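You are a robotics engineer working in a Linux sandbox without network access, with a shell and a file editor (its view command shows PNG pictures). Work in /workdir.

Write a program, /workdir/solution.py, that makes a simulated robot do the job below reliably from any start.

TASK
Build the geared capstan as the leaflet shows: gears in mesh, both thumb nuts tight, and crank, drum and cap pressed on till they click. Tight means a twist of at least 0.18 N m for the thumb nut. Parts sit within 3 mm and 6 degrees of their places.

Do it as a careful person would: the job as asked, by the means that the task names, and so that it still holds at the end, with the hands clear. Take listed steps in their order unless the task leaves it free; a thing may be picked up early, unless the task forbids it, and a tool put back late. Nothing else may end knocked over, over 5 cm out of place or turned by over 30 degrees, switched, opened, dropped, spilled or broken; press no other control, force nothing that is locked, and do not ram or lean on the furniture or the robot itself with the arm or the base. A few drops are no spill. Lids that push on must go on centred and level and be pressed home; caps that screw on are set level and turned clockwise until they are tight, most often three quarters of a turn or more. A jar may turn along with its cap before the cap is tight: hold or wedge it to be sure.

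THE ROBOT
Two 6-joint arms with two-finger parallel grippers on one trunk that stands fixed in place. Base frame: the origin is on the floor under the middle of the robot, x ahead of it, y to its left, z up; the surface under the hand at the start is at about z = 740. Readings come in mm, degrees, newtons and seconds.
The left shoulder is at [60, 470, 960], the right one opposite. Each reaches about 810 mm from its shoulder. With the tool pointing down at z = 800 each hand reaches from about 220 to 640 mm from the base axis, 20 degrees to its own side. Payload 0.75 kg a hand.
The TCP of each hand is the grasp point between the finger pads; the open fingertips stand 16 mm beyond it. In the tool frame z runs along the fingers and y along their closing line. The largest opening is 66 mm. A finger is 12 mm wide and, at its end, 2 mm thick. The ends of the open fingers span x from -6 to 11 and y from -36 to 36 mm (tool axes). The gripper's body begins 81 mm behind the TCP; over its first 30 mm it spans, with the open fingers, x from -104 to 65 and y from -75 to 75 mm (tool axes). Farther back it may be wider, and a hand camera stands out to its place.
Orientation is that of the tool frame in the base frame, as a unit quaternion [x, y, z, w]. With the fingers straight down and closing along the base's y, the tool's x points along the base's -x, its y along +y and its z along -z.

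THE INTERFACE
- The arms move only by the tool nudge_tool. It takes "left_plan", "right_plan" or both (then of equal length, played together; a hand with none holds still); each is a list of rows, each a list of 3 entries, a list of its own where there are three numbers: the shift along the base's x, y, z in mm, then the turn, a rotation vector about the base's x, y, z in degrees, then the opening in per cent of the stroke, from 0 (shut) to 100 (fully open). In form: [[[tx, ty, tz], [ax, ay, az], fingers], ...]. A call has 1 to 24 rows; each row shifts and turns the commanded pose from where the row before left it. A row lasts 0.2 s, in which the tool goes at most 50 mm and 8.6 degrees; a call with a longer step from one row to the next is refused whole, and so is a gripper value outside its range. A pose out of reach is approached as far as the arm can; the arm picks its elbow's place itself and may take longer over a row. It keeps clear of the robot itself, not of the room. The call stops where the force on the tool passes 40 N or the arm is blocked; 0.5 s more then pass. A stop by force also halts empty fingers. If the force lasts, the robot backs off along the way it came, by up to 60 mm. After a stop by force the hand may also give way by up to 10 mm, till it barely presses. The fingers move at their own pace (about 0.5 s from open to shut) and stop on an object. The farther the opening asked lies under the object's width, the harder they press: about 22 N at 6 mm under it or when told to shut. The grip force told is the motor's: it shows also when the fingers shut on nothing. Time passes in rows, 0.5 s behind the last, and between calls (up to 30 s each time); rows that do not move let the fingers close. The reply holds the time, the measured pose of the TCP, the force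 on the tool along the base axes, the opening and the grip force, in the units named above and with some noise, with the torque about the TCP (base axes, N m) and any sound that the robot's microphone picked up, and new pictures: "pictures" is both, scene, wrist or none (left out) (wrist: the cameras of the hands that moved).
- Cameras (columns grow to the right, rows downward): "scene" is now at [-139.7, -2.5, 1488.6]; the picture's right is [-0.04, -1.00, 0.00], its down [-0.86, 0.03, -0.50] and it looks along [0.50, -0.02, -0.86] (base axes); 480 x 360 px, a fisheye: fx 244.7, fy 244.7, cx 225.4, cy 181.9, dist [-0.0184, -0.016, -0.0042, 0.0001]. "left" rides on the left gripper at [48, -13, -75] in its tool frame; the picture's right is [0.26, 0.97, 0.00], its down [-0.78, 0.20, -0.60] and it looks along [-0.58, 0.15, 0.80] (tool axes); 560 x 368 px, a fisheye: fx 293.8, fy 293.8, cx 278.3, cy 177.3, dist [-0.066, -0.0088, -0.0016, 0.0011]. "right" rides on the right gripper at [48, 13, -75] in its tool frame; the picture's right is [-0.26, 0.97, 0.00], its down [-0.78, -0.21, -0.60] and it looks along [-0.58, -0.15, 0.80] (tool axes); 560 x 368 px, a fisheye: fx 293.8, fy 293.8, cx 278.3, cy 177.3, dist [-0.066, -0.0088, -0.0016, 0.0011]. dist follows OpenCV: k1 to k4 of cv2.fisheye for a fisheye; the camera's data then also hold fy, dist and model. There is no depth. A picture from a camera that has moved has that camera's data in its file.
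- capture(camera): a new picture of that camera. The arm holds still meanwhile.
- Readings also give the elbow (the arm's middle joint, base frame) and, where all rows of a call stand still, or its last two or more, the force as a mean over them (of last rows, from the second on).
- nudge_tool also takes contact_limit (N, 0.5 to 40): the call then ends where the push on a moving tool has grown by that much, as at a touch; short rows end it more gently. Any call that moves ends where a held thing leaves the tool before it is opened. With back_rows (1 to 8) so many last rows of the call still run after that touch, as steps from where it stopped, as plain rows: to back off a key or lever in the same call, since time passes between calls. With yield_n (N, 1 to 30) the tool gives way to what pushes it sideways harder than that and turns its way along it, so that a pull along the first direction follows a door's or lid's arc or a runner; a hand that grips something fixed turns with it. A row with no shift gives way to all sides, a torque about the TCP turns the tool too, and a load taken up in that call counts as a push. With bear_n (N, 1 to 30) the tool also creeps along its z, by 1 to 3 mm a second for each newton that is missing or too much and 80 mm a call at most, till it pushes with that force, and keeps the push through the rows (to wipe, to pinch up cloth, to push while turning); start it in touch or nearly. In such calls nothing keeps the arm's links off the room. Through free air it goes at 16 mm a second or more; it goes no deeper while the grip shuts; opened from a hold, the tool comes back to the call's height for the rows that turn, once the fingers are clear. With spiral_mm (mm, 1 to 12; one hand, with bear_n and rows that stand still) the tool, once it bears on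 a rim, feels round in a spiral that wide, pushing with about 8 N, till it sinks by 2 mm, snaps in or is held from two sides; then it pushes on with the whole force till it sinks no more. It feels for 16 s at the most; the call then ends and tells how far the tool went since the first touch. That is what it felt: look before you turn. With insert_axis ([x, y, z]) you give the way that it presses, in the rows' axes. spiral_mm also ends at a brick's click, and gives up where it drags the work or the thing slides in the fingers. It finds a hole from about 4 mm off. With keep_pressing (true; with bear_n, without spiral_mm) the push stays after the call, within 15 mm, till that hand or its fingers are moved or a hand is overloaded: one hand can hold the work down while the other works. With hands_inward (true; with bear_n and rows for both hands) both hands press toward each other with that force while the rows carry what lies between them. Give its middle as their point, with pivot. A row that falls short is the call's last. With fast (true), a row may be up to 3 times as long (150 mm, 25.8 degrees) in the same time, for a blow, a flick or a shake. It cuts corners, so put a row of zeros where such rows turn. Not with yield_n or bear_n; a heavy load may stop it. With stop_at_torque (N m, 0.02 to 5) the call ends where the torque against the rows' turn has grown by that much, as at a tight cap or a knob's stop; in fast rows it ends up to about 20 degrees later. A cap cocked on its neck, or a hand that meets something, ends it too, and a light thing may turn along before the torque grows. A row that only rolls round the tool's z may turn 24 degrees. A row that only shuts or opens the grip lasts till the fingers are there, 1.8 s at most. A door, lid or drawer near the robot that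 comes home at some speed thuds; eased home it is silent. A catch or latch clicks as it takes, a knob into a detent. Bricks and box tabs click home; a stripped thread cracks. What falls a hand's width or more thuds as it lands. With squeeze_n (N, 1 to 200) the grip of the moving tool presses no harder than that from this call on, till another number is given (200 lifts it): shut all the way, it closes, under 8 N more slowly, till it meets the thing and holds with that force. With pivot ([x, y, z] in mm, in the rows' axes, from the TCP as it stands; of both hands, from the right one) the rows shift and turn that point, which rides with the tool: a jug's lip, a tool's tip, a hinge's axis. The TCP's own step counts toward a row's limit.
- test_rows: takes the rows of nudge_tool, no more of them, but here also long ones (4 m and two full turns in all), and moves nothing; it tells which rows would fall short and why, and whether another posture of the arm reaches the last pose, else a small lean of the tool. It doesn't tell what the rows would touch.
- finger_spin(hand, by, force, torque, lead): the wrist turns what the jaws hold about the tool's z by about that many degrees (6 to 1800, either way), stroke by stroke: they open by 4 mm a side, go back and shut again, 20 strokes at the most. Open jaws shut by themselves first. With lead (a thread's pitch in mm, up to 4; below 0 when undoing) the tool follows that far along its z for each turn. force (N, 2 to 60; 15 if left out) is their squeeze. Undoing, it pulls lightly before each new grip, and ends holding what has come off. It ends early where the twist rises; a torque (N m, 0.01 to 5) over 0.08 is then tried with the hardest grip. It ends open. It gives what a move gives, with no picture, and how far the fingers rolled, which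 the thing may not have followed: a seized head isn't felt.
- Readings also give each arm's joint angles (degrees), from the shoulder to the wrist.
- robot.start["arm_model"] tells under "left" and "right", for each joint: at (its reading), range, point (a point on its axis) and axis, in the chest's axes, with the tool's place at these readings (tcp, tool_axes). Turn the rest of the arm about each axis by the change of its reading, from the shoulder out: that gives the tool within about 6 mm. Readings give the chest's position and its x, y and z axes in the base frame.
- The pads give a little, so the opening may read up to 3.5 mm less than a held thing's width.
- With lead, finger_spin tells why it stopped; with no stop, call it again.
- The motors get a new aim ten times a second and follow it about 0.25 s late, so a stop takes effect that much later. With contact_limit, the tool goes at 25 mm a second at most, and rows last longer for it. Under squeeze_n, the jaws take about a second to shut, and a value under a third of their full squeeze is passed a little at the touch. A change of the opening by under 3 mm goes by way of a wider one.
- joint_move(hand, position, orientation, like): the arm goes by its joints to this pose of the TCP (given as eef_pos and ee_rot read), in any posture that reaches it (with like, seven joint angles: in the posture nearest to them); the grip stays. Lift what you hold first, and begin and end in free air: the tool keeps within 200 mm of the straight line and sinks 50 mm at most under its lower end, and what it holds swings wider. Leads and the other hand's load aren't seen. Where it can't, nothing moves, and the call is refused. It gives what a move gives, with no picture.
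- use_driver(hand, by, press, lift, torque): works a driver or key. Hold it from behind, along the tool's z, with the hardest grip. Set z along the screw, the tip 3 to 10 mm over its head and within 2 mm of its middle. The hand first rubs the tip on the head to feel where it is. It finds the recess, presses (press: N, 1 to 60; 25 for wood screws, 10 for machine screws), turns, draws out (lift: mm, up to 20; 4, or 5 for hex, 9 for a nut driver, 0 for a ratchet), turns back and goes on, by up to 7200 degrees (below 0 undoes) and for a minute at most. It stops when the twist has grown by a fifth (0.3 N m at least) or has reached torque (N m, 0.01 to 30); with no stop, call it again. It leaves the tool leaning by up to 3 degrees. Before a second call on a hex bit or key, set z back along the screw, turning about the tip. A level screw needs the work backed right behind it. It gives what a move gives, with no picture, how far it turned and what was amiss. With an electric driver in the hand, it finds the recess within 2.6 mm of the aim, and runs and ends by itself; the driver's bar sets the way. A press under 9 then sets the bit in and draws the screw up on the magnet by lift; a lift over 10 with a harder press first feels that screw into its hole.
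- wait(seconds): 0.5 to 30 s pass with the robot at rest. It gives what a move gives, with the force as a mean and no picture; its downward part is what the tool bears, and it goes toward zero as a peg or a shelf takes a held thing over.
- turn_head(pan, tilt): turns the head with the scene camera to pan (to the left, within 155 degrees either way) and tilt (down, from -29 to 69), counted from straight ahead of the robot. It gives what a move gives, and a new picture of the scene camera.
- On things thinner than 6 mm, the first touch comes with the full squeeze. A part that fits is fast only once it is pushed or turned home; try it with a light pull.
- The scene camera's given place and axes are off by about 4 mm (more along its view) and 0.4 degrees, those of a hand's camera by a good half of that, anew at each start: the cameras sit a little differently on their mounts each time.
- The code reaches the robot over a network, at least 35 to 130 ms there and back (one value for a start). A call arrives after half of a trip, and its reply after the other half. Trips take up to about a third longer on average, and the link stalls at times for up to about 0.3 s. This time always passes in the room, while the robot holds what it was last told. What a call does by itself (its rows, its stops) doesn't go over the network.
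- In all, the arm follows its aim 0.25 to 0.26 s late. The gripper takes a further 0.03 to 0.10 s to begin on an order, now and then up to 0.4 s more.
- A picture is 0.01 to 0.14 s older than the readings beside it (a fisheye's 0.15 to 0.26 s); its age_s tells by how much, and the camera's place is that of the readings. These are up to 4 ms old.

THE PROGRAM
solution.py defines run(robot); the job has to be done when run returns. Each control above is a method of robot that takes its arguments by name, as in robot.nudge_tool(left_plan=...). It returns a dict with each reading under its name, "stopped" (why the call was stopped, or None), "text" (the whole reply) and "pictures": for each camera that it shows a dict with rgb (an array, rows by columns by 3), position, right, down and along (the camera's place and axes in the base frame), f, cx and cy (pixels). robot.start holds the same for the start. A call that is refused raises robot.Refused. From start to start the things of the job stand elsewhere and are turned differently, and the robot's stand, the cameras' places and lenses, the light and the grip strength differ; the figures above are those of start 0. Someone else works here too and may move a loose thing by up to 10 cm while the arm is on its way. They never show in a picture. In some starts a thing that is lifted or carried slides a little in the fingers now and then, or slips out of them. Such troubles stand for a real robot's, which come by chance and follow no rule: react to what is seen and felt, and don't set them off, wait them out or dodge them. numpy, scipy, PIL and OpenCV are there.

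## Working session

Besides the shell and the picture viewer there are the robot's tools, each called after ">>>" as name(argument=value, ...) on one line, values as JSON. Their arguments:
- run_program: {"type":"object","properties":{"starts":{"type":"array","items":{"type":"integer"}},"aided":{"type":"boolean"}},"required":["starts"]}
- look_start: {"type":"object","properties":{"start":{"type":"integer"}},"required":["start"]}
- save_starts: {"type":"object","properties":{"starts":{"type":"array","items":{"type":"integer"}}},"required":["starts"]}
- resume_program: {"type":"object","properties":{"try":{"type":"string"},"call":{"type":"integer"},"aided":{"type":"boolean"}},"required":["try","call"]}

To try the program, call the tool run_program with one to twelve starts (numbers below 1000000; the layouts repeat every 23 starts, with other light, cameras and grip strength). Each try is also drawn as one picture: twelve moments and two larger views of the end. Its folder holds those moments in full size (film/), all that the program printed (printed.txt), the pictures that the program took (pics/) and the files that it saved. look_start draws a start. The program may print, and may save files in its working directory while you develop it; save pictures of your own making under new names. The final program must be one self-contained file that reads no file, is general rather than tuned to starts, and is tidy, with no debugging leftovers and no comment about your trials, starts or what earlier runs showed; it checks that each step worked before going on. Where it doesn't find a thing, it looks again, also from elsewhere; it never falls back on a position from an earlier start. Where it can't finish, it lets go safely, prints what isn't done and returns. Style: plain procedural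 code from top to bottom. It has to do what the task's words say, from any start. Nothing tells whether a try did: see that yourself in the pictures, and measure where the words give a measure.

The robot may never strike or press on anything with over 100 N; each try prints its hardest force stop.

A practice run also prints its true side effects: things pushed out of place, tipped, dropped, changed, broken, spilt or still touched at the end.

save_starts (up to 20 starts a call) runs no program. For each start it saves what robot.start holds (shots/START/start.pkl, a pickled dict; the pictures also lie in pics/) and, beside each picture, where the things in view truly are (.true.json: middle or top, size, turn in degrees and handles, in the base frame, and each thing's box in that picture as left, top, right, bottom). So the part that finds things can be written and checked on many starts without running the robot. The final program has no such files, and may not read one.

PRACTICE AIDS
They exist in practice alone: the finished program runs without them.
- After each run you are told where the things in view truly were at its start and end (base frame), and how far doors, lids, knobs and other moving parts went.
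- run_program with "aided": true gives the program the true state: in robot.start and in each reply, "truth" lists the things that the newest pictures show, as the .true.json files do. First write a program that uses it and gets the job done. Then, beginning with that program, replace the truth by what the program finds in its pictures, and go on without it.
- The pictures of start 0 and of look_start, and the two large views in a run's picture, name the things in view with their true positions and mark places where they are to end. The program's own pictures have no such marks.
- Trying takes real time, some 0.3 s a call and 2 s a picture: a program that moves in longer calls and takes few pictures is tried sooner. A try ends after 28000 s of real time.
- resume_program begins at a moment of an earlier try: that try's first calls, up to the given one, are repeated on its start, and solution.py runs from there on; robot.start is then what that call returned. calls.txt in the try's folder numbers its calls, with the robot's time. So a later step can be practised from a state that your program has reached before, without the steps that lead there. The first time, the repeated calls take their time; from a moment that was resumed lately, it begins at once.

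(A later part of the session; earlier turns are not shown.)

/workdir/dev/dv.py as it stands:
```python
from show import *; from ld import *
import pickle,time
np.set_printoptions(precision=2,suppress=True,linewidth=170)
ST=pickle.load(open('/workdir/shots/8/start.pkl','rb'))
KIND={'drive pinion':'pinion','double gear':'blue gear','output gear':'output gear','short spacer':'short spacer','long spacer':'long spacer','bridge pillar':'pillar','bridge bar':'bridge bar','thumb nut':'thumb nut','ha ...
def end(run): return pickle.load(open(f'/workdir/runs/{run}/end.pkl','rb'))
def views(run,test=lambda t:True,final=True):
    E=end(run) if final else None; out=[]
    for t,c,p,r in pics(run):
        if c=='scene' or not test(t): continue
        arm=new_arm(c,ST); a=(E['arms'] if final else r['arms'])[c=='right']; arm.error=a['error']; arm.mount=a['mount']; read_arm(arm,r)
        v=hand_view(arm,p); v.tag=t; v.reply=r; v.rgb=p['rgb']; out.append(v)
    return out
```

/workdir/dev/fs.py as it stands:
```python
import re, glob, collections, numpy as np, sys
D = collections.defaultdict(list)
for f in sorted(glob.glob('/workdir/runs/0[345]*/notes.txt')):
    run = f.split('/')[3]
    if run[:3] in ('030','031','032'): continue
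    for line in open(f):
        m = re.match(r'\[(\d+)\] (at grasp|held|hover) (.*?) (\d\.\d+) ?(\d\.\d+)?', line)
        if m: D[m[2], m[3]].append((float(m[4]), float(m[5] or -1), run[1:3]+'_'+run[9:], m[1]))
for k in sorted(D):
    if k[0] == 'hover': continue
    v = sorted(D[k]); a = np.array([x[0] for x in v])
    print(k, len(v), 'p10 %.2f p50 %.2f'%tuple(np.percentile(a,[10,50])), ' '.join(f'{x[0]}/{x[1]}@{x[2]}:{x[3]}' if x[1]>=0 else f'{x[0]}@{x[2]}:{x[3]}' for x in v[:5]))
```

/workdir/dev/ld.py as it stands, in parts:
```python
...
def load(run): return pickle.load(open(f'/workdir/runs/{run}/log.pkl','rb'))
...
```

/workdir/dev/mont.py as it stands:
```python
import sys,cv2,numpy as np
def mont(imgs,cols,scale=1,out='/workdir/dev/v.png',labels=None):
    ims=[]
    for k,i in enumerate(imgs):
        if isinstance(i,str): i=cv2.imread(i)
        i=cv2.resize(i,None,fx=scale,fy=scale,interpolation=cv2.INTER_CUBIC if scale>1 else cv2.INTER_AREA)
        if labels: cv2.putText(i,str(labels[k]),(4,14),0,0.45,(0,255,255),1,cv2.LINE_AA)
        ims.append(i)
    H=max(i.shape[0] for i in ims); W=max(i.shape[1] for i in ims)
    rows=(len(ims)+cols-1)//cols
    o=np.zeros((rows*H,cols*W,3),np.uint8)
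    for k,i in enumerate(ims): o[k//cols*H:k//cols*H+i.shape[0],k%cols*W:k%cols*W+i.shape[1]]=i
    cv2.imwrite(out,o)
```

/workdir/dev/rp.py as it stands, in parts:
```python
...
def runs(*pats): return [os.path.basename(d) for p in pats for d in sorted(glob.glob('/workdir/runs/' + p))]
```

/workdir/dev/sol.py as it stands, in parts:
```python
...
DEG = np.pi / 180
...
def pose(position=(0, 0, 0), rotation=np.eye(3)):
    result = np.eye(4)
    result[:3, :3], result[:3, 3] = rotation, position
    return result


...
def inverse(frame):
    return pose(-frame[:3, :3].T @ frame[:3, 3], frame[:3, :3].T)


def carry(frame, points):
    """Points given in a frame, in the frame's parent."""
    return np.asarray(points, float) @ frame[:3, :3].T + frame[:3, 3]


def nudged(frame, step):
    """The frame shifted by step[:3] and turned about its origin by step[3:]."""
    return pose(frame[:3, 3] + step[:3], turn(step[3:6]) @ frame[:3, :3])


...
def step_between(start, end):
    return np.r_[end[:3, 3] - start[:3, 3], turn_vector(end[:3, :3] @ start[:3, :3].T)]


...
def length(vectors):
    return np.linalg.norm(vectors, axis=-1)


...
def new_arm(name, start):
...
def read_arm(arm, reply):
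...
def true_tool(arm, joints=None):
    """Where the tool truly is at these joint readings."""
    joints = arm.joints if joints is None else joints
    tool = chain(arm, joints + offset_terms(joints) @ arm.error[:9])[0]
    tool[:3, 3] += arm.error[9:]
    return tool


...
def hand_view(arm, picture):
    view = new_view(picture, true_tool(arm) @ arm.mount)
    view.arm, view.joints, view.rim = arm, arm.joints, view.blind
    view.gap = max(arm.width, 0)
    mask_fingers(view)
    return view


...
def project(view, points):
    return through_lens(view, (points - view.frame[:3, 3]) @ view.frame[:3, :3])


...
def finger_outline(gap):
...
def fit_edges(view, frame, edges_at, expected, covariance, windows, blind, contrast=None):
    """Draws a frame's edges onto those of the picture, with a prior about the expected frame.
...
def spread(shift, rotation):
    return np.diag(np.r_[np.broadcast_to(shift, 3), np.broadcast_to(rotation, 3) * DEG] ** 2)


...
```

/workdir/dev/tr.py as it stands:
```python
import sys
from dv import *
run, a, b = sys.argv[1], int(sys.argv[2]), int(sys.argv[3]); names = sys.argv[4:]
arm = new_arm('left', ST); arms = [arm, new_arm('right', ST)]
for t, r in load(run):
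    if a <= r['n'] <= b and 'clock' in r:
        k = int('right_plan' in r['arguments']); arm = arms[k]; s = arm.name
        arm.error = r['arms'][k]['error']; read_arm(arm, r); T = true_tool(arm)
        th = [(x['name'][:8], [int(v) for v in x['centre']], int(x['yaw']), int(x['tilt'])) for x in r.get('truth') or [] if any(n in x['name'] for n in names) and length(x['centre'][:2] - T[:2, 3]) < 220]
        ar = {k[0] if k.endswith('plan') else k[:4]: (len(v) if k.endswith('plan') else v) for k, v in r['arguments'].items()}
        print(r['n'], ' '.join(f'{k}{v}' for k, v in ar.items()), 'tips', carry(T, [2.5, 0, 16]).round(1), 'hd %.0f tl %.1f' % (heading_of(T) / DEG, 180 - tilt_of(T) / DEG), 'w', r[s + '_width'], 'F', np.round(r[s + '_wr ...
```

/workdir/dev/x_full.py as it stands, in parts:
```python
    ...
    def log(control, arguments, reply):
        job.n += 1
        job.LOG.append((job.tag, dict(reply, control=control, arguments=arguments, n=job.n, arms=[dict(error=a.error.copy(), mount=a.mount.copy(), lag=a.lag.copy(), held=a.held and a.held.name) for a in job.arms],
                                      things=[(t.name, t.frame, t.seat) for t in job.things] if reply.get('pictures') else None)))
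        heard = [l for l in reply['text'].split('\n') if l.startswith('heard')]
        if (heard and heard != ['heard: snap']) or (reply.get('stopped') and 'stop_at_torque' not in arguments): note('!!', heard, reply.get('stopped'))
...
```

```bash
cd /workdir && cat src/65_survey.py src/45_travel.py
```

```text
# ---------------------------------------------------------------- finding the parts

CLUTTER_LEVELS = 4, 12, 20, 30, 42, 56, 75, 100, 140, 200, 270


def shows(view, spots):
    """Which spots the view has in plain sight, from near and from above."""
    rays = spots - view.frame[:3, 3]
    return (length(rays) < np.minimum(440, -1.75 * rays[..., 2])) & ~pick(view.unsure,
                                                                         project(view, spots))


def plan_views(job, spots, views):
    """Few poses from which, with the views at hand, each spot is seen from two places."""
    options, columns = [], obstacles(job)
    targets = spots[np.all(np.round(cells_of(spots)) % 12 == 0, axis=1)]
    for arm in job.arms:
        blank = Record(**{**vars(arm.sample), "unsure": grown(arm.sample.blind, 18)})
        points = hand_points(arm, FULL_OPENING)
        for target, yaw in product(targets, np.array([-60, -15, 30]) * arm.side * DEG):
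            tool = viewpoint(arm, target, yaw, 0, 0, 250)
            if tool is not None and clearance(carry(tool, points), columns) > 25:
                options.append((arm, tool, shows(seen_from(blank, tool @ arm.mount), spots)))
    wanted, plan = 2 - sum(shows(view, spots) for view in views) + np.zeros(len(spots)), []
    while options:
        gains = [np.maximum(wanted, 0) @ seen * (1 if arm is job.builder else 0.75)
                 for arm, _, seen in options]
        if max(gains) < 8:
            break
        arm, tool, seen = options[np.argmax(gains)]
        plan.append((arm, tool))
        wanted -= seen
        options = [option for option in options if length(option[1][:3, 3] - tool[:3, 3]) > 60]
    return plan


def look_around(job, region, views):
    """Adds to the views until they cover a region of the table."""
    spots = GRID[::4, ::4][region[::4, ::4]]
    behind = carry(inverse(job.leaflet.frame), spots)
    spots = spots[(behind[:, 0] < -110) | (np.abs(behind[:, 1]) > 230)]
    spots = spots[np.any(np.abs(carry(inverse(job.plate.frame), spots))[:, :2] > [55, 133], axis=1)]
    plan = plan_views(job, spots, views)
    job.note("views", len(spots), [(arm.name, tool[:3, 3].round()) for arm, tool in plan])
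    for arm in job.arms[::-1]:
        tools = [tool for user, tool in plan if user is arm]
        while tools:
            make_way(job, arm)
            arm.opening = FULL_OPENING
            here = true_tool(arm)[:3, 3]
            travel(job, arm, tools.pop(np.argmin([length(tool[:3, 3] - here) for tool in tools])))
            views.append(inspect(job, arm))


def weight_of(view, spots):
    return 1 / length(spots - view.frame[:3, 3]) ** 4


def map_clutter(job, views, region):
    """Notes as clutter what no known thing explains and the views do not see through."""
    unexplained = [np.where(grown(height_map(view, placed(job)) > 0, 5), HIDDEN, view.colours)
                   for view in views]
    standing = region & grown(job.table, -5)
    for level, top in zip(CLUTTER_LEVELS, CLUTTER_LEVELS[1:]):
        spots, votes = GRID[standing] + level * UP, 0
        for view, colours in zip(views, unexplained):
            seen = pick(colours, project(view, spots))
            votes += weight_of(view, spots) * np.select([seen == HIDDEN, seen == WOOD], [0, -2], 1)
        if level == CLUTTER_LEVELS[0]:
            job.clutter[region] = 0
            standing[standing] = votes > 0
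        else:
            broad = grown(grown(standing, -7), 10)[standing]
            standing[standing] = (votes > 0) | (votes == 0) & (broad | (level < 42))
        job.clutter[standing] = top


def seeds(views, name):
    """The places on the table at which the views show patches of a part's size and colour."""
    points = skin(Record(name=name))
    height = 0.4 * points[:, 2].max()
    area = 2 * points[:, 0].max() * min(np.ptp(points, axis=0)[1:].max(), 40)
    found = []
    for view in views:
        for rows, columns in patches(grown(view.colours == COLOURS[name][0], 1), 30):
            spot = at_height(view, [columns.mean(), rows.mean()], TABLE + height)
            size = len(rows) * (length(spot - view.frame[:3, 3]) / view.focal) ** 2 / area
            if 0.25 < size < 4 and shows(view, spot):
                found.append((weight_of(view, spot), spot))
    places = []
    for _, spot in sorted(found, key=lambda seed: -seed[0]):
        if all(length(spot - place) > 12 for place in places):
            places.append(spot)
    return [on_table(*place[:2]) for place in places]


def bar_seed(views):
    votes, weights = 0, 1e-14
    for view in views:
        seen = pick(view.colours, project(view, GRID + 6 * UP))
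        weight = weight_of(view, GRID) * (seen != HIDDEN)
        votes, weights = votes + weight * np.where(seen == PALE, 1, -1), weights + weight
    return find_oblong(votes / weights, "bridge bar")[1]


def judge(job, views, name, frame):
    """Fits a part to the nearest views of a place; its score is how well they bear it out."""
    guess = Record(name=name, frame=frame, score=0)
    views = sorted((view for view in views if shows(view, frame[:3, 3])),
                   key=lambda view: -weight_of(view, frame[:3, 3]))
    fits = [locate(job, view, guess, 12) for view in views[:4]]
    if fits:
        places = np.array([fit.frame[:3, 3] for fit in fits])
        sides = np.array([view.arm.side for view in views[:4]])
        apart = length(places - places[:, None]) / np.where(sides == sides[:, None], 4.5, 11)
        support = [fit.score for fit in fits] / (1 + apart ** 4)
        guess.frame = fits[support.sum(axis=1).argmax()].frame
        guess.score = support.sum(axis=1).max() / (len(fits) + 0.3)
    return guess


def study_fixtures(job, views):
    """Places the leaflet better, and finds the plate's crank end by its yellow dot."""
    steps, dots = [np.zeros(6)], 0
    for view in views:
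        guess = Record(name="leaflet", frame=search(view, job.leaflet, edge_layers(view, 3), 48, 4,
                                                    np.arange(-4, 5, 2) * DEG)[1])
        fit = fit_thing(view, guess, spread((5, 5, 0.5), (0.1, 0.1, 2)), (6, 3))
        if fit.found > 0.5 and fit.extent > 200:
            steps.append(step_between(job.leaflet.frame, fit.frame))
        ends = carry(job.plate.frame, [[-35, 80.5, PLATE_TOP], [35, -80.5, PLATE_TOP]])
        pixels = project(view, ends)
        if not pick(view.blind, pixels).any():
            dots += np.sign(np.diff(tints(pick(view.image, pixels))[:, 2])[0])
    job.leaflet.frame = nudged(job.leaflet.frame, np.median(steps, axis=0))
    job.crank_end = 1 if dots >= 0 else -1
    job.note("dots", dots)


def identify(job, views, region):
    """Gives a place to each loose part that has none or was thought to be in the region."""
    def within(frame):
        return pick(region, cells_of(frame[:3, 3]))

    wanted = [part for part in job.parts
              if part.seat is None and (part.frame is None or within(part.frame))]
    for part in wanted:
        if part.frame is not None:
            part.last_place, part.frame = part.frame[:3, 3], None
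    guesses = [judge(job, views, name, frame) for name in sorted({part.name for part in wanted})
               for frame in ([bar_seed(views)] if name == "bridge bar" else seeds(views, name))]
    for guess in sorted(guesses, key=lambda guess: -guess.score):
        missing = [part for part in wanted if part.name == guess.name and part.frame is None]
        if missing and guess.score > 0.25 and all(
                length(other.frame[:2, 3] - guess.frame[:2, 3]) > 14 for other in placed(job)):
            missing[0].frame = guess.frame
            job.note("is", guess.name, guess.score, guess.frame[:2, 3])


def survey(job, middle, radius, views):
    """Looks over the table around a place, and finds the parts and the clutter there."""
    region = job.table & (length(GRID - middle) < radius)
    look_around(job, region, views)
    identify(job, views, region)
    map_clutter(job, views + [job.overview], region)


def find(job, part):
    """Looks for a part near the place where it was, and then farther and farther off."""
    place, views = job.plate.frame[:3, 3] if part.last_place is None else part.last_place, []
    names = [part.kind] + ["nut on edge"] * (part.kind == "thumb nut")
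    for radius, name in product((160, 320, 1000), names):
        part.name = name
        survey(job, place, radius, views)
        if part.frame is not None:
            return
    raise Trouble(f"the {part.kind} is not to be found")


# ---------------------------------------------------------------- keeping clear

# The hand behind its fingers, as boxes in the left tool's frame: rail, cameras and wrist.
HAND_BOXES = [((-30, -76, -112), (30, 76, -80)), ((-105, -27, -145), (-30, 27, -92)),
              ((30, -28, -102), (66, 2, -73)), ((-34, -34, -230), (34, 34, -112))]
BODY_POINTS = np.array([point for low, high in HAND_BOXES for point in product(*(
    np.linspace(a, b, int((b - a) / step) + 2) for a, b, step in zip(low, high, (16, 16, 40))))])
FINGER_POINTS = np.vstack([np.linspace(FINGER[0][a], FINGER[0][b], 12) for a, b in
                           ((0, 8), (1, 6), (2, 4), (3, 7), (2, 7), (4, 7))] + FINGER[1:])
STAND = (25, 0, 1, 0, 150, 570, 5, 833)  # the slab that carries the arms, as a column


def hand_points(arm, opening, holding=True):
    """Points all over the hand and what it holds, in the tool frame."""
    finger = FINGER_POINTS + [0, opening / 2, 0]
    points = [finger, finger * [1, -1, 1], BODY_POINTS * [1, arm.side, 1]]
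    if arm.held and holding:
        points.append(carry(arm.grip, skin(arm.held)))
    return np.vstack(points)


def skin(thing):
    """Points around a thing, in its own frame."""
    rings = SHAPES[thing.name][0].rings
    return rings[::6, ::max(rings.shape[1] // 50, 2)].reshape(-1, 3)


def columns_of(thing):
    """A thing's columns: middle, heading, half sides, rounding and top."""
    columns = []
    for piece in SHAPES[thing.name]:
        for x, y, *size, top in piece.columns:
            middle = carry(thing.frame, [x, y, top])
            columns.append((*middle[:2], *unit(thing.frame[:2, 0]), *size, middle[2]))
    return columns


def obstacles(job, *except_for):
    """The columns of all that stands about."""
    tops = cv2.dilate(job.clutter, np.ones((2, 2)), anchor=(0, 0))[::2, ::2]
    columns = [STAND] + [(x + CELL / 2, y + CELL / 2, 1, 0, CELL, CELL, 1, TABLE + top)
                         for (x, y, _), top in zip(GRID[::2, ::2][tops > 0], tops[tops > 0])]
    carried = [arm.held for arm in job.arms]
    for thing in job.things:
        if thing.frame is not None and all(thing is not other for other in (*except_for, *carried)):
            columns += columns_of(thing)
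    columns = np.array(columns)
    for thing in except_for:
        columns = columns[length(columns[:, :2] - thing.frame[:2, 3]) > 1]
    return columns


def clearance(points, columns, most=30):
    """The least distance from the points to the columns."""
    low, high = points.min(axis=0), points.max(axis=0)
    gaps = length(np.maximum(np.maximum(low[:2] - columns[:, :2], columns[:, :2] - high[:2]), 0))
    near = np.maximum(gaps - length(columns[:, 4:6]) - columns[:, 6], low[2] - columns[:, 7]) < most
    x, y, cosine, sine, half_x, half_y, rounding, top = columns[near].T[..., None]
    x, y = points[:, 0] - x, points[:, 1] - y
    aside = np.hypot(np.maximum(np.abs(cosine * x + sine * y) - half_x, 0),
                     np.maximum(np.abs(cosine * y - sine * x) - half_y, 0)) - rounding
    return np.maximum(aside, points[:, 2] - top).min(initial=most)


def drawn_in(arm, tool, height, distance):
    """The pose at another height, this much nearer to the shoulder, or more to be in reach."""
    inward = unit(np.r_[arm.shoulder[:2] - tool[:2, 3], 0])
    for shift in np.arange(distance, distance + 200, 8):
        result = pose(np.r_[tool[:2, 3], height] + shift * inward, tool[:3, :3])
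        if reaches(arm, result):
            break
    return result


def travel(job, arm, goal):
    """Takes the tool up, across and down to a true pose, on the lowest way that is clear."""
    start, columns = true_tool(arm), obstacles(job)
    points = hand_points(arm, max(arm.width, arm.opening))
    ends = [clearance(carry(tool, points), columns) for tool in (start, goal)]
    ways = [(-np.inf, None)]
    for distance, rise in product((0, 70, 140), (110, 150, 200, 260, 320)):
        height = max(TABLE + rise, min(start[2, 3], goal[2, 3]))
        up, over = (drawn_in(arm, end, max(height, end[2, 3]), distance) for end in (start, goal))
        if not (reaches(arm, up) and reaches(arm, over)):
            continue
        first, last = readings_for(arm, up), readings_for(arm, over)
        count = int(np.max(np.abs(last - first) / [4, 4, 6, 6, 6, 7.5]) / DEG) + 1
        legs = (line(arm, start, up, 25), list(np.linspace(first, last, count + 1)[1:]),
                line(arm, over, goal, 25))
        needs = min(ends[0] - 3, 15), min(min(ends) + 10, 22), min(ends[1] - 3, 15)
        spare = min(clearance(carry(true_tool(arm, joints), points), columns) - need
                    for leg, need in zip(legs, needs) for joints in leg)
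        ways.append((spare, sum(legs, [])))
        if spare >= 0:
            break
    spare, path = max(ways, key=lambda way: way[0])
    if spare < -8:
        raise Trouble(f"the {arm.name} arm finds no clear way")
    steer(job, arm, path)


def rest_pose(arm):
    """A pose on the hand's own side, out of the other's way and of the head camera's view."""
    return pose(arm.shoulder + [210, -30 * arm.side, 70], tool_axes(0))


def park(job, arm):
    if length(step_between(true_tool(arm), rest_pose(arm))[:3]) > 40:
        travel(job, arm, rest_pose(arm))
```

```bash
cd /workdir/dev && awk '{m=substr($1,2,length($1)-2)+0; if (m>=60 && m<=178) print}' ../runs/050_start1169/notes.txt | cut -c1-150; sed -n 1,16p ../runs/050_start1169/notes.txt | cut -c1-130
```

```text
[65] is cap 0.77 [ 308.58 -243.85]
[65] is pinion 0.69 [598.53  62.96]
[65] is pillar 0.65 [416.2   27.63]
[65] is crank 0.64 [ 521.93 -310.96]
[65] is bridge bar 0.63 [346.02 226.81]
[65] is drum 0.63 [ 410.63 -165.23]
[65] is output gear 0.62 [ 395.46 -268.21]
[65] is yellow gear 0.61 [ 509.3 -160.4]
[65] is thumb nut 0.52 [305.44  50.08]
[65] is long spacer 0.5 [379.47  76.04]
[65] is blue gear 0.47 [316.84 489.97]
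[65] is pillar 0.46 [585.77 289.15]
[65] is thumb nut 0.46 [332.38 -77.23]
[65] is short spacer 0.34 [501.51 290.68]
[65] checkpoint
[65] drag 23.76 [-63.19  26.21   0.  ]
[65] in the way pillar
[67] hover pillar 1.0 0.9 [ 0.63 -4.01 -0.  ]
[72] at grasp pillar 0.9 0.8 [-0.22 -0.29  0.17] [ 0.43 -0.85  0.77 -0.19 -0.16 -0.05]
[73] width 14.5
[76] held pillar 0.89 [ -0.93  -3.42   1.54  -1.7    0.55 -16.22]
[78] set down pillar [313.28  -7.16 738.89] 0.12 1.5
[83] plate 0.96 0.91 528.25 [-1.79 -1.3  -1.48  0.04  0.33 -0.03]
[86] dragging [ 6.35  8.47 -1.16] 5.5
[92] two plates [(np.float64(0.35128018730992583), np.float64(147.6214756458965)), (np.float64(0.188897013792989), np.float64(85.6688959987242))]
[92] plate 0.35 0.31 920.35 [-4.68 -1.36 -1.21  0.05  0.21  3.52]
[92] plate 0.93 0.9 958.66 [-4.56  0.84  0.56 -0.03 -0.03  3.46]
[92] plate 0.93 0.9 958.63 [ 0.   -0.    0.56 -0.02 -0.03 -0.  ]
[92] ===== short spacer 220.7
[92] checkpoint
[94] hover short spacer 0.79 0.57 [ 4.57 -3.25  0.13]
[97] at grasp short spacer 0.98 0.62 [0.1  0.15 0.12] [-0.58  0.34 -0.94  0.36  0.12 -0.26]
[98] width 13.3
[102] held short spacer 0.71 [-1.43 -3.14  3.23 -0.03  4.31 -1.04]
[102] plate 0.86 0.74 471.5 [ 2.69  6.98 -0.02  0.13  0.09 -0.36]
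[104] seek t 242.2 [ -2.08 -17.36  49.14] F [-0.2, -0.5, 4.8] M [0.11, 0.04, 0.1] w 13.3  []
[105] slide t 243.2 [ -1.48 -17.5   48.83] F [1.7, -0.2, 14.9] M [0.23, 0.16, -0.03] w 13.3  []
[106] slide t 245.9 [ -2.24 -17.18  48.94] F [-2.2, 3.4, 9.5] M [-0.04, -0.09, 0.12] w 13.3  []
[107] slide t 248.7 [ -1.8  -17.25  48.94] F [-0.4, 0.9, 8.8] M [-0.08, -0.18, 0.11] w 13.3  []
[108] slide t 251.3 [ -1.97 -16.24  49.02] F [-5.6, 4.0, 8.9] M [-0.13, -0.03, 0.17] w 13.3  []
[109] slide t 254.8 [ -1.63 -15.97  48.86] F [-3.4, 4.7, 11.4] M [-0.14, -0.04, 0.17] w 13.3  []
[110] slide t 258.2 [ -0.8  -16.71  48.72] F [5.1, -2.7, 11.7] M [-0.02, 0.06, 0.17] w 13.3  []
[110] SETBACK the short spacer does not go down to its seat
[113] held short spacer 0.7 [-0.16 -0.12 -0.45  0.02 -6.41  0.58]
[115] set down short spacer [500.13 279.68 737.06] 0.19 1.5
[120] plate 0.96 0.89 943.08 [-1.77 -6.75  0.19 -0.12 -0.11  0.33]
[122] hover short spacer 0.77 0.64 [-2.   -0.66  0.04]
[130] at grasp short spacer 0.87 0.51 [ 0.07 -0.16  0.03] [-0.76 -0.63 -0.83  0.12 -0.06 -0.64]
[131] width 13.3
[135] held short spacer 0.64 [-1.81 -2.9   3.98 -0.28  3.17  5.36]
[135] plate 0.92 0.8 461.08 [ 1.43  6.86 -0.88  0.17  0.28 -0.18]
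[137] seek t 301.5 [ -1.14 -17.74  49.35] F [-4.3, 2.3, 4.9] M [-0.04, -0.13, 0.13] w 13.3  []
[138] slide t 302.5 [ -0.64 -17.8   48.95] F [-4.1, 4.6, 15.9] M [0.08, 0.26, -0.12] w 13.3  []
[139] slide t 305.1 [ -0.33 -18.31  49.34] F [-2.8, 3.0, 8.6] M [-0.1, -0.09, 0.17] w 13.3  []
[140] slide t 307.8 [ -0.71 -18.17  49.35] F [-0.7, 1.0, 9.5] M [-0.09, -0.14, 0.12] w 13.3  []
[141] slide t 310.4 [ -0.33 -18.26  49.24] F [-5.4, 4.7, 10.3] M [-0.19, -0.11, 0.19] w 13.3  []
[142] slide t 313.8 [ -0.64 -18.05  49.25] F [-2.2, 2.1, 10.8] M [-0.07, -0.15, 0.17] w 13.3  []
[143] slide t 317.3 [ -0.24 -18.22  49.14] F [4.1, -3.1, 13.5] M [0.0, -0.05, 0.16] w 13.3  []
[143] SETBACK the short spacer does not go down to its seat
[146] held short spacer 0.75 [ 0.39 -0.24  0.12  0.1   1.96  1.15]
[148] set down short spacer [497.92 280.77 737.23] 0.35 1.5
[153] plate 0.94 0.87 964.0 [-1.35 -6.77  1.1  -0.16 -0.26  0.18]
[155] hover short spacer 0.88 0.74 [-2.43 -1.32 -0.05]
[161] at grasp short spacer 0.89 0.54 [ 0.24  0.13 -0.3 ] [-0.15 -0.56  0.57  0.02 -0.2  -0.18]
[162] width 13.3
[166] held short spacer 0.71 [-1.02 -3.41  1.4   0.55  1.14 -7.92]
[166] plate 0.87 0.71 453.51 [ 1.58  6.83 -0.21  0.16  0.24 -0.19]
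[169] seek t 359.9 [ -0.51 -18.45  49.97] F [2.9, -4.3, 5.2] M [0.09, 0.02, 0.07] w 13.3  []
[170] seek t 362.5 [ -0.49 -18.9   45.73] F [-3.5, 2.9, -0.7] M [-0.24, -0.33, -0.06] w 13.3  []
[171] slide t 363.5 [ -0.14 -19.37  35.25] F [0.2, -0.2, 3.3] M [0.1, -0.01, 0.09] w 13.3  []
[172] slide t 364.6 [ -0.27 -19.26  24.76] F [0.6, -1.7, 3.6] M [0.09, 0.0, -0.16] w 13.3  []
[173] slide t 365.6 [  0.21 -19.4   13.82] F [2.1, -1.4, 3.7] M [-0.02, 0.05, -0.04] w 13.3  []
[174] slide t 366.6 [  0.24 -19.36  10.84] F [-4.6, 5.0, 4.2] M [-0.19, -0.14, -0.08] w 13.3  []
[178] plate 0.91 0.84 800.51 [-0.36  0.03 -0.08 -0.17 -0.11 -0.08]
[178] on pin short spacer 0.78 141.49 [-0.2   0.12 -0.15]
[178] ===== long spacer 371.0
[178] checkpoint
[3] scene 0.97964287 [495. 100.] 0.0
[5] cal left 0 0 0 found 0.96 763.64 miss [-10.45  -7.43  -4.27  -1.63   1.52  -0.23]
[7] cal left 45 10 12 found 0.92 906.98 miss [ 2.7  -4.77 -0.46  0.26 -0.27 -0.01]
[9] cal left 0 25 0 found 0.89 1092.77 miss [-3.45  3.16  1.48 -0.26  0.74  0.11]
[11] cal left -45 10 -12 found 0.97 839.34 miss [ 0.73  5.09  0.01  0.2   0.07 -0.05]
[13] cal left -70 0 0 found 0.94 884.56 miss [ 3.3   4.94  0.75  0.07  0.02 -0.06]
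[15] cal left -20 0 0 found 0.95 979.87 miss [-0.32  0.17  0.21  0.2   0.12 -0.06]
[17] cal left 30 0 0 found 0.92 1078.18 miss [ 0.62 -4.35 -0.03  0.08 -0.05  0.12]
[20] cal right 0 0 0 found 0.95 795.02 miss [ -8.7   -7.26 -11.03   1.79   5.34  -5.22]
[22] cal right 45 10 12 found 0.97 798.2 miss [-0.28 -0.97 -1.86  0.02  0.13  0.13]
[24] cal right 0 25 0 found 0.92 1093.54 miss [ 0.1   0.25 -0.19  0.03 -0.35  0.09]
[26] cal right -45 10 -12 found 0.9 820.81 miss [-0.3  -0.58  2.32  0.27  0.36 -0.1 ]
[28] cal right -70 0 0 found 0.89 882.69 miss [-0.83  0.58  0.86  0.06  0.32 -0.04]
[30] cal right -20 0 0 found 0.93 1093.71 miss [ 0.17  1.08 -0.93  0.01 -0.15  0.06]
[32] cal right 30 0 0 found 0.95 999.45 miss [-0.55  0.31 -0.5   0.06 -0.06  0.24]
[33] dots 7.0
```

```bash
cd /workdir/dev && python3 tr.py 050_start1169 93 112 "short spacer" bedplate | cut -c1-220; awk '{m=substr($1,2,length($1)-2)+0; if (m>=760 && m<=776) print}' ../runs/038_start471/notes.txt | cut -c1-150;  sed -i "s/if k\[0\] == 'hover': continue/if k[0] != 'hover' or k[1] != 'bridge bar': continue/" fs.py; python3 fs.py
```

```text
93 l9 tips [500.  290.2 783.2] hd 20 tl 0.1 w 34.7 F [ 1 -1  4] ('short sp', [510, 293, 745], -82, 0) ('capstan ', [459, 110, 775], -109, 0) 
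94 l1 pictwrist tips [500. 290. 783.] hd 20 tl 0.2 w 34.7 F [ 0 -1  5] ('short sp', [510, 293, 745], -82, 0) ('capstan ', [459, 110, 775], -109, 0) 
95 l1 tips [507.1 287.2 763.6] hd 20 tl 0.1 w 34.7 F [-10   4   3] ('short sp', [510, 293, 745], -82, 0) ('capstan ', [459, 110, 775], -109, 0) 
96 l3 tips [506.3 287.8 742.3] hd 20 tl 0.3 w 34.7 F [2 1 3] ('short sp', [510, 293, 745], -82, 0) ('capstan ', [459, 110, 775], -109, 0) 
97 l1 pictwrist tips [505.5 287.9 741.6] hd 20 tl 0.4 w 34.7 F [-2  1  3] ('short sp', [510, 293, 745], -82, 0) ('capstan ', [459, 110, 775], -109, 0) 
98 l2 tips [505.2 287.6 741.4] hd 20 tl 0.3 w 13.3 F [-1  0  4] ('short sp', [512, 290, 746], -84, 0) ('capstan ', [459, 110, 775], -109, 0) 
99 l4 tips [506.2 287.7 771.6] hd 20 tl 0.3 w 13.3 F [ 1  0 -6] ('short sp', [512, 290, 776], -84, 0) ('capstan ', [459, 110, 775], -109, 0) 
100 l24 tips [473.3 149.  835.8] hd -70 tl 0.5 w 13.3 F [-11   8   1] ('short sp', [477, 145, 840], -174, 0) ('capstan ', [459, 110, 775], -109, 0) 
101 l10 tips [444.5  92.2 816.7] hd -109 tl 0.6 w 13.3 F [ 0 -1  3] ('short sp', [445, 87, 821], 147, 1) ('capstan ', [459, 110, 775], -109, 0) 
102 l1 pictwrist tips [444.3  92.3 815.5] hd -109 tl 0.5 w 13.3 F [-2  1  3] ('short sp', [445, 88, 820], 147, 0) ('capstan ', [459, 110, 775], -109, 0) 
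103 l5 tips [451.9 100.7 799.2] hd -109 tl 3.7 w 13.3 F [ 1 -1  2] ('short sp', [453, 96, 804], 147, 4) ('capstan ', [459, 110, 775], -109, 0) 
104 l2 tips [450.3 101.4 793.4] hd -109 tl 3.9 w 13.3 F [0 0 5] ('short sp', [451, 97, 798], 147, 4) ('capstan ', [459, 110, 775], -109, 0) 
105 l2 tips [450.8 101.1 793.1] hd -109 tl 4.0 w 13.3 F [ 2  0 15] ('short sp', [452, 97, 798], 147, 4) ('capstan ', [459, 110, 775], -109, 0) 
106 l10 tips [450.2 101.6 793.2] hd -109 tl 3.9 w 13.3 F [-2  3 10] ('short sp', [451, 97, 798], 147, 4) ('capstan ', [459, 110, 775], -109, 0) 
107 l10 tips [450.6 101.4 793.2] hd -109 tl 3.8 w 13.3 F [0 1 9] ('short sp', [452, 97, 798], 147, 4) ('capstan ', [459, 110, 775], -109, 0) 
108 l10 tips [450.8 102.5 793.2] hd -109 tl 4.2 w 13.3 F [-6  4  9] ('short sp', [452, 98, 798], 147, 5) ('capstan ', [459, 110, 775], -109, 0) 
109 l14 tips [451.2 102.6 793.1] hd -109 tl 3.7 w 13.3 F [-3  5 11] ('short sp', [452, 98, 798], 147, 5) ('capstan ', [459, 110, 775], -109, 0) 
110 l14 tips [451.7 101.6 793. ] hd -109 tl 4.1 w 13.3 F [ 5 -3 12] ('short sp', [453, 97, 798], 145, 7) ('capstan ', [459, 110, 775], -109, 0) 
111 l8 tips [452.4 100.  853.6] hd -109 tl 4.1 w 13.3 F [ 2  0 -5] ('short sp', [453, 95, 859], 145, 7) ('capstan ', [459, 110, 775], -109, 0) 
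112 l20 tips [497.7 283.7 771.9] hd 15 tl 4.4 w 13.3 F [ 1 -1  3] ('short sp', [504, 285, 777], -91, 7) ('capstan ', [459, 110, 775], -109, 0) 
[762] at grasp cap 0.22 0.11 [ 0.26  1.79 -0.01] [-0.16 -0.58 -0.11  0.23 -0.23 -0.15]
[763] width 20.7
[767] held cap 0.21 [ 1.97  0.33 -1.83 -0.09  1.07 -2.12]
[767] plate 0.92 0.0 253.99 [-1.25  0.06 -0.24 -0.06  0.1  -0.43]
[769] seek t 1328.0 [  0.36 -53.58 101.87] F [-3.6, 2.6, 6.1] M [-0.12, -0.06, 0.11] w 20.7  []
[770] seek t 1330.6 [ -0.65 -51.37  98.34] F [-1.8, 1.7, 4.6] M [-0.06, -0.08, 0.04] w 20.7  []
[771] press t 1333.2 [ -0.89 -48.55  96.9 ] F [-3.5, 5.6, 8.3] M [-0.08, -0.05, 0.01] w 20.7  []
[771] SETBACK the cap has missed its peg
[774] held cap 0.17 [-1.14  0.12 -0.55 -0.01 -0.28 -0.77]
('hover', 'bridge bar') 52 p10 0.96 p50 0.98 0.91/0.85@38_464:311 0.91/0.86@33_464:312 0.92/0.87@50_1154:317 0.94/0.89@50_1164:315 0.96/0.89@35_477:358
```

```bash
cd /workdir/dev && cat > mt1.py <<'EOF'
from rp import *
from mont import mont
import sys
run = sys.argv[1]; P=[]
for t, r in load(run):
    if r['n'] > 33: break
    for c, p in (r.get('pictures') or {}).items():
        if c == 'scene': continue
        arm = new_arm(c, ST); read_arm(arm, r); v = hand_view(arm, p); tool = true_tool(arm); edges = finger_outline(v.gap)
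        fit = fit_edges(v, tool, lambda _: edges, tool, spread(3, 0.3), (14, 8, 4, 2), v.rim, np.full(3, 0.6))
        st = step_between(arm.mount_as_built, inverse(fit.frame) @ v.frame)
        print(r['n'], c, 'w', arm.width, 'found %.2f'%fit.found, (st / np.r_[1,1,1,DEG,DEG,DEG]).round(2), 'used', (step_between(arm.mount_as_built, r['arms'][c=='right']['mount'])[:3]).round(2))
        if c == 'left' and len(P) < 4:
            img = cv2.resize(np.clip(v.image*1.5,0,255).astype(np.uint8)[:, :, ::-1], None, fx=1.6, fy=1.6).copy()
            for f, col in ((tool,(255,0,0)), (fit.frame,(0,0,255))):
                for q in project(v, carry(f, edges[0])): cv2.circle(img, tuple(np.round((q+0.5)*1.6-0.5).astype(int)), 1, col, -1)
            P.append(img)
mont(P, 2, 1)
EOF
python3 mt1.py 050_start1169
```

```text
5 left w 66.0 found 0.51 [ 0.48  0.36 -8.9  -0.   -0.11  0.19] used [0. 0. 0.]
7 left w 66.0 found 0.52 [ 0.66  0.67 -8.7   0.05 -0.17  0.37] used [0. 0. 0.]
9 left w 66.0 found 0.49 [-0.11  1.57 -6.68  0.07 -0.16  0.43] used [0. 0. 0.]
11 left w 66.0 found 0.51 [ 0.1   0.77 -8.03  0.01 -0.08  0.21] used [0. 0. 0.]
13 left w 66.0 found 0.53 [-2.12  2.55 -2.81  0.06 -0.01  0.02] used [0. 0. 0.]
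15 left w 66.0 found 0.51 [-0.67  2.13 -4.94  0.   -0.19  0.47] used [0. 0. 0.]
17 left w 66.0 found 0.48 [-0.7   1.84 -5.65  0.03 -0.11  0.33] used [0. 0. 0.]
20 right w 66.0 found 0.97 [-0.72 -1.47 -2.03 -0.03  0.02  0.2 ] used [0. 0. 0.]
22 right w 66.0 found 0.99 [-0.68 -1.54 -2.07 -0.07 -0.    0.18] used [-0.72 -1.47 -2.03]
24 right w 66.0 found 0.98 [-0.71 -1.49 -2.11 -0.04  0.03  0.19] used [-0.7  -1.49 -2.05]
26 right w 66.0 found 0.94 [-0.65 -1.47 -1.98 -0.03 -0.04  0.21] used [-0.71 -1.47 -2.08]
28 right w 66.0 found 0.99 [-0.68 -1.56 -1.97 -0.06 -0.    0.18] used [-0.69 -1.46 -2.05]
30 right w 66.0 found 0.99 [-0.72 -1.52 -1.98 -0.04  0.03  0.18] used [-0.68 -1.47 -2.03]
32 right w 66.0 found 0.98 [-0.69 -1.47 -2.01 -0.03  0.01  0.19] used [-0.69 -1.48 -2.02]
```

View /workdir/dev/v.png

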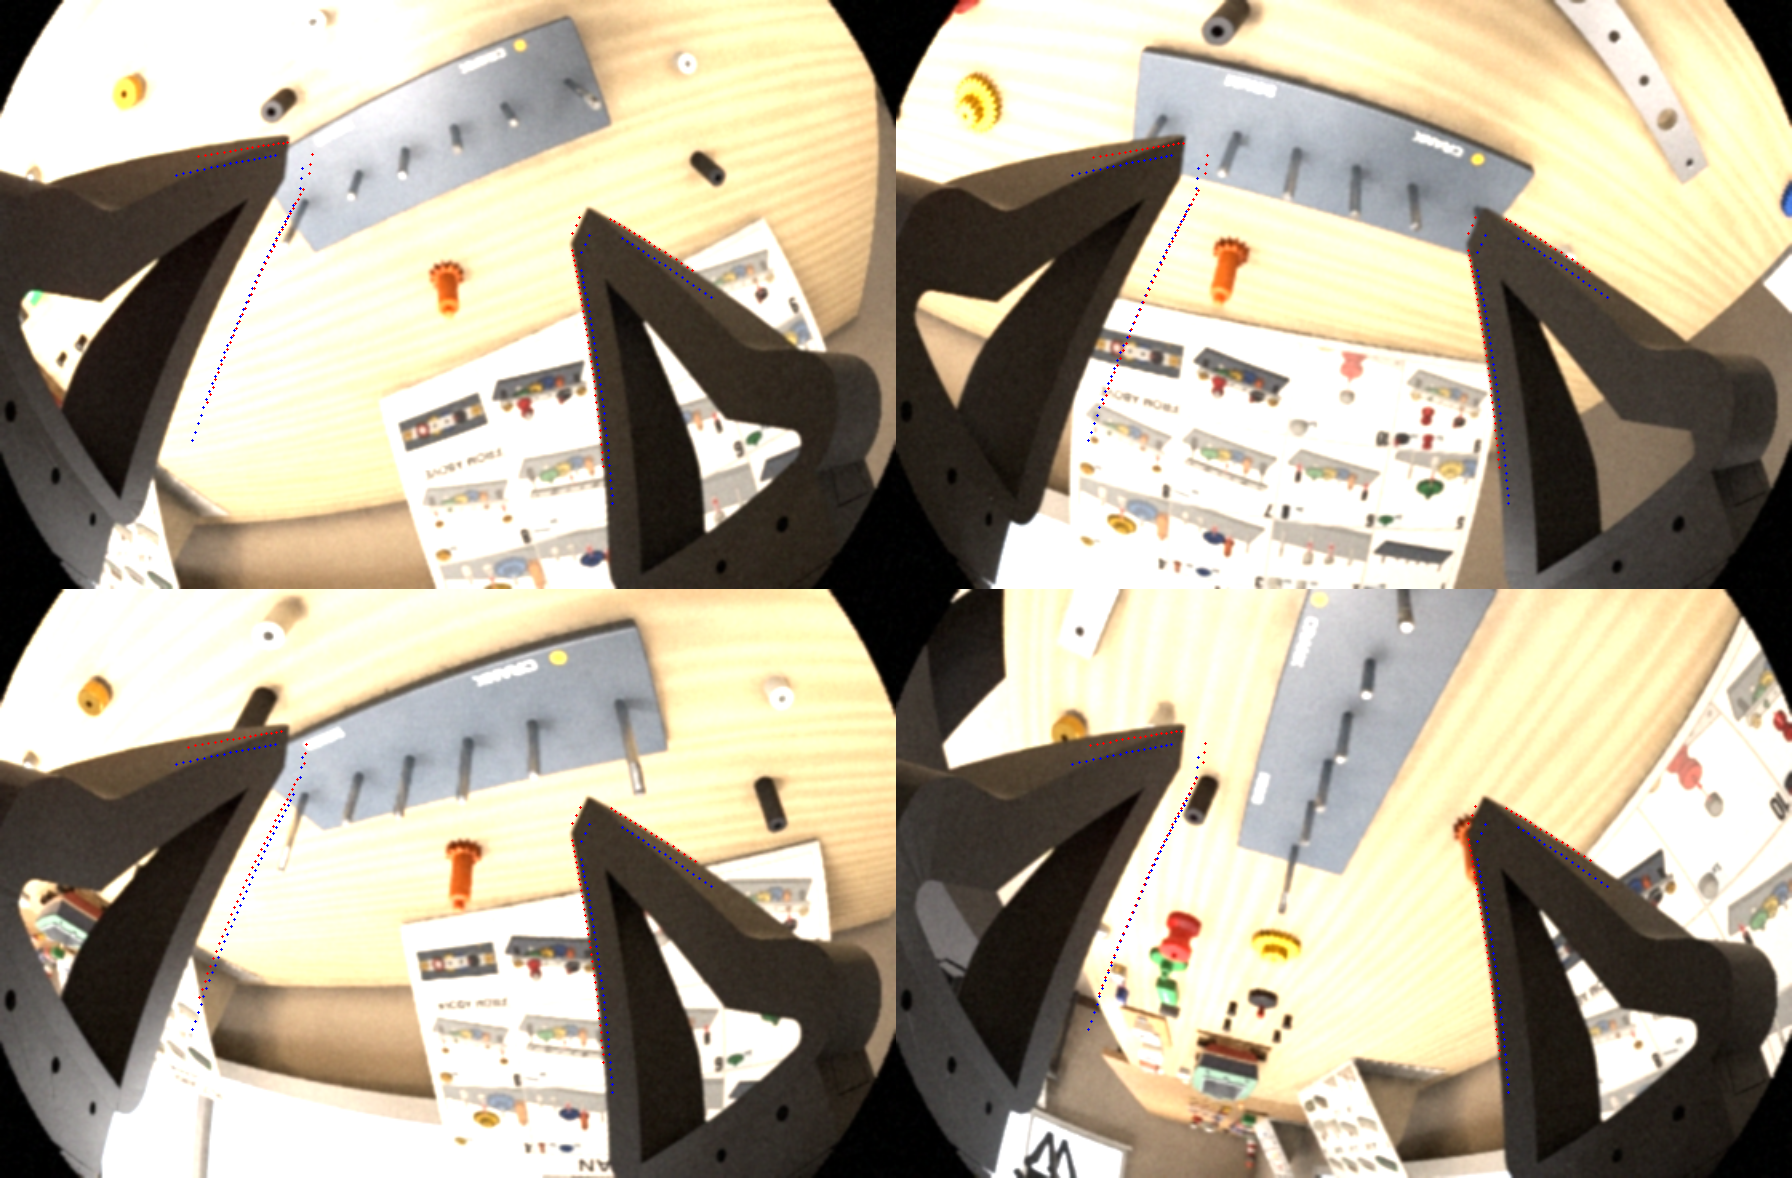

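```bash
cd /workdir/dev && ls ../shots | wc -l && cat > mt2.py <<'EOF'
from rp import *
import sys, collections, time
rng = np.random.default_rng(int(sys.argv[1]))
def one(v, tool, start, windows):
    edges = finger_outline(v.gap)
    return fit_edges(v, start, lambda _: edges, tool, spread(3, 0.3), windows, v.rim, np.full(3, 0.6))
def multi(v, tool, windows, d):
    fits = []
    for shift in np.vstack([np.zeros(3), d * np.eye(3), -d * np.eye(3)]):
        fits.append(one(v, tool, tool @ pose(shift), windows))
        if fits[-1].found > 0.9: break
    return max(fits, key=lambda f: f.found)
M = {'old': lambda v, t: one(v, t, t, (14, 8, 4, 2)), 'wide': lambda v, t: one(v, t, t, (40, 24, 14, 8, 4, 2)), 'wide30': lambda v, t: one(v, t, t, (30, 20, 14, 8, 4, 2)),
     'multi': lambda v, t: multi(v, t, (14, 8, 4, 2), 5), 'multiwide': lambda v, t: multi(v, t, (24, 14, 8, 4, 2), 6)}
S = collections.defaultdict(list); offs = []
for run in runs(*sys.argv[2:]):
    if not os.path.exists(f'/workdir/runs/{run}/log.pkl'): continue
    E = [r for t, r in load(run) if r['n'] <= 40]
    for k, c in enumerate(('left', 'right')):
        true = E[-1]['arms'][k]['mount']
        if run == '050_start1169' and c == 'left': continue
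        offs.append(step_between(new_arm(c, ST).mount_as_built, true)[:3])
        for r in [r for r in E if c in (r.get('pictures') or {})][:7:3]:
            arm = new_arm(c, ST); read_arm(arm, r)
            off = rng.normal(0, 3.5, 3); arm.mount = nudged(true, np.r_[off, rng.normal(0, 0.25, 3) * DEG])
            v = hand_view(arm, r['pictures'][c]); tool = true_tool(arm)
            for name, f in M.items():
                fit = f(v, tool); err = length(step_between(true, inverse(fit.frame) @ v.frame)[:3])
                S[name].append((length(off), fit.found, err))
offs = np.array(offs); print('true offsets sd', offs.std(axis=0).round(2), 'max', length(offs).max().round(1), len(offs))
for name, a in S.items():
    a = np.array(a); ok = a[:, 1] > 0.8
    print(name, len(a), 'accepted', ok.sum(), 'bad accepted', (ok & (a[:, 2] > 1.2)).sum(), 'worst err %.2f'%a[ok, 2].max(), 'missed at offsets', np.sort(a[~ok, 0]).round(1)[:12])
EOF
(timeout 570 python3 mt2.py 1 '049_*' '050_*' > l1.txt 2>&1 &) ; timeout 570 python3 mt2.py 2 '033_*' '035_start47*' > l2.txt 2>&1; sleep 10; cat l1.txt l2.txt | cut -c1-200
```

```text
28
true offsets sd [1.4  1.11 1.98] max 5.9 43
old 129 accepted 90 bad accepted 8 worst err 15.39 missed at offsets [4.7 4.9 4.9 5.2 5.2 5.5 5.7 5.7 5.8 5.8 5.9 5.9]
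wide 129 accepted 127 bad accepted 3 worst err 8.93 missed at offsets [ 7.1 14.4]
wide30 129 accepted 126 bad accepted 3 worst err 8.94 missed at offsets [ 7.1 10.1 14.4]
multi 129 accepted 124 bad accepted 6 worst err 15.49 missed at offsets [ 7.6  9.8 10.1 11.6 14.4]
multiwide 129 accepted 129 bad accepted 4 worst err 15.30 missed at offsets []
true offsets sd [1.76 1.29 2.46] max 6.6 40
old 120 accepted 85 bad accepted 7 worst err 15.33 missed at offsets [5.  5.2 5.6 5.7 5.7 5.8 5.8 6.  6.  6.  6.2 6.3]
wide 120 accepted 119 bad accepted 0 worst err 0.48 missed at offsets [8.5]
wide30 120 accepted 117 bad accepted 0 worst err 0.47 missed at offsets [ 8.5  9.9 11.9]
multi 120 accepted 114 bad accepted 8 worst err 15.33 missed at offsets [ 7.3  8.4  8.5  9.5 10.2 11.9]
multiwide 120 accepted 120 bad accepted 1 worst err 8.52 missed at offsets []
```

```bash
cd /workdir/dev && python3 - <<'EOF'
s = open('mt2.py').read()
a = s.index("M = {"); b = s.index("S = coll")
s = s[:a] + '''def best(v, tool, W, d):
    shifts = np.vstack([np.zeros(3), d * np.eye(3), -d * np.eye(3)]) if d else [np.zeros(3)]
    return max((one(v, tool, tool @ pose(s), w) for s in shifts for w in W), key=lambda f: f.found)
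M = {'wide': lambda v, t: one(v, t, t, (40, 24, 14, 8, 4, 2)),
     'wide2': lambda v, t: one(v, t, t, (40, 24, 14, 14, 8, 8, 4, 2)),
     'allwide': lambda v, t: best(v, t, [(30, 20, 14, 8, 4, 2)], 5),
     'z3': lambda v, t: max((one(v, t, t @ pose((0, 0, z)), (40, 24, 14, 8, 4, 2)) for z in (0, -6, 6)), key=lambda f: f.found)}
''' + s[b:] + '''    good = a[:, 2] < 1.2
    print('    good found min', np.sort(a[good, 1])[:6].round(2), 'bad found max', np.sort(a[~good, 1])[::-1][:6].round(2))
'''
open('mt2.py', 'w').write(s)
EOF
(timeout 570 python3 mt2.py 1 '049_*' '050_*' > l1.txt 2>&1 &) ; timeout 570 python3 mt2.py 3 '033_*' '035_start47*' > l2.txt 2>&1; sleep 20; cat l1.txt l2.txt | cut -c1-200
```

```text
true offsets sd [1.4  1.11 1.98] max 5.9 43
wide 129 accepted 127 bad accepted 3 worst err 8.93 missed at offsets [ 7.1 14.4]
    good found min [0.89 0.9  0.91 0.91 0.91 0.91] bad found max [0.92 0.9  0.88 0.61 0.38]
wide2 129 accepted 127 bad accepted 3 worst err 8.93 missed at offsets [ 7.1 14.4]
    good found min [0.89 0.9  0.9  0.91 0.91 0.91] bad found max [0.92 0.9  0.88 0.61 0.37]
allwide 129 accepted 129 bad accepted 1 worst err 8.55 missed at offsets []
    good found min [0.89 0.9  0.91 0.91 0.91 0.91] bad found max [0.88]
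z3 129 accepted 128 bad accepted 3 worst err 8.93 missed at offsets [14.4]
    good found min [0.89 0.9  0.91 0.91 0.91 0.91] bad found max [0.93 0.9  0.88 0.42]
true offsets sd [1.76 1.29 2.46] max 6.6 40
wide 120 accepted 117 bad accepted 0 worst err 0.36 missed at offsets [4.5 6.1 8.1]
    good found min [0.85 0.86 0.87 0.88 0.89 0.9 ] bad found max [0.78 0.58 0.53]
wide2 120 accepted 117 bad accepted 0 worst err 0.37 missed at offsets [4.5 6.1 8.1]
    good found min [0.85 0.86 0.87 0.88 0.89 0.9 ] bad found max [0.78 0.58 0.53]
allwide 120 accepted 120 bad accepted 0 worst err 0.37 missed at offsets []
    good found min [0.84 0.85 0.86 0.88 0.88 0.89] bad found max []
z3 120 accepted 118 bad accepted 0 worst err 0.36 missed at offsets [6.1 8.1]
    good found min [0.85 0.86 0.87 0.88 0.89 0.9 ] bad found max [0.78 0.53]
```

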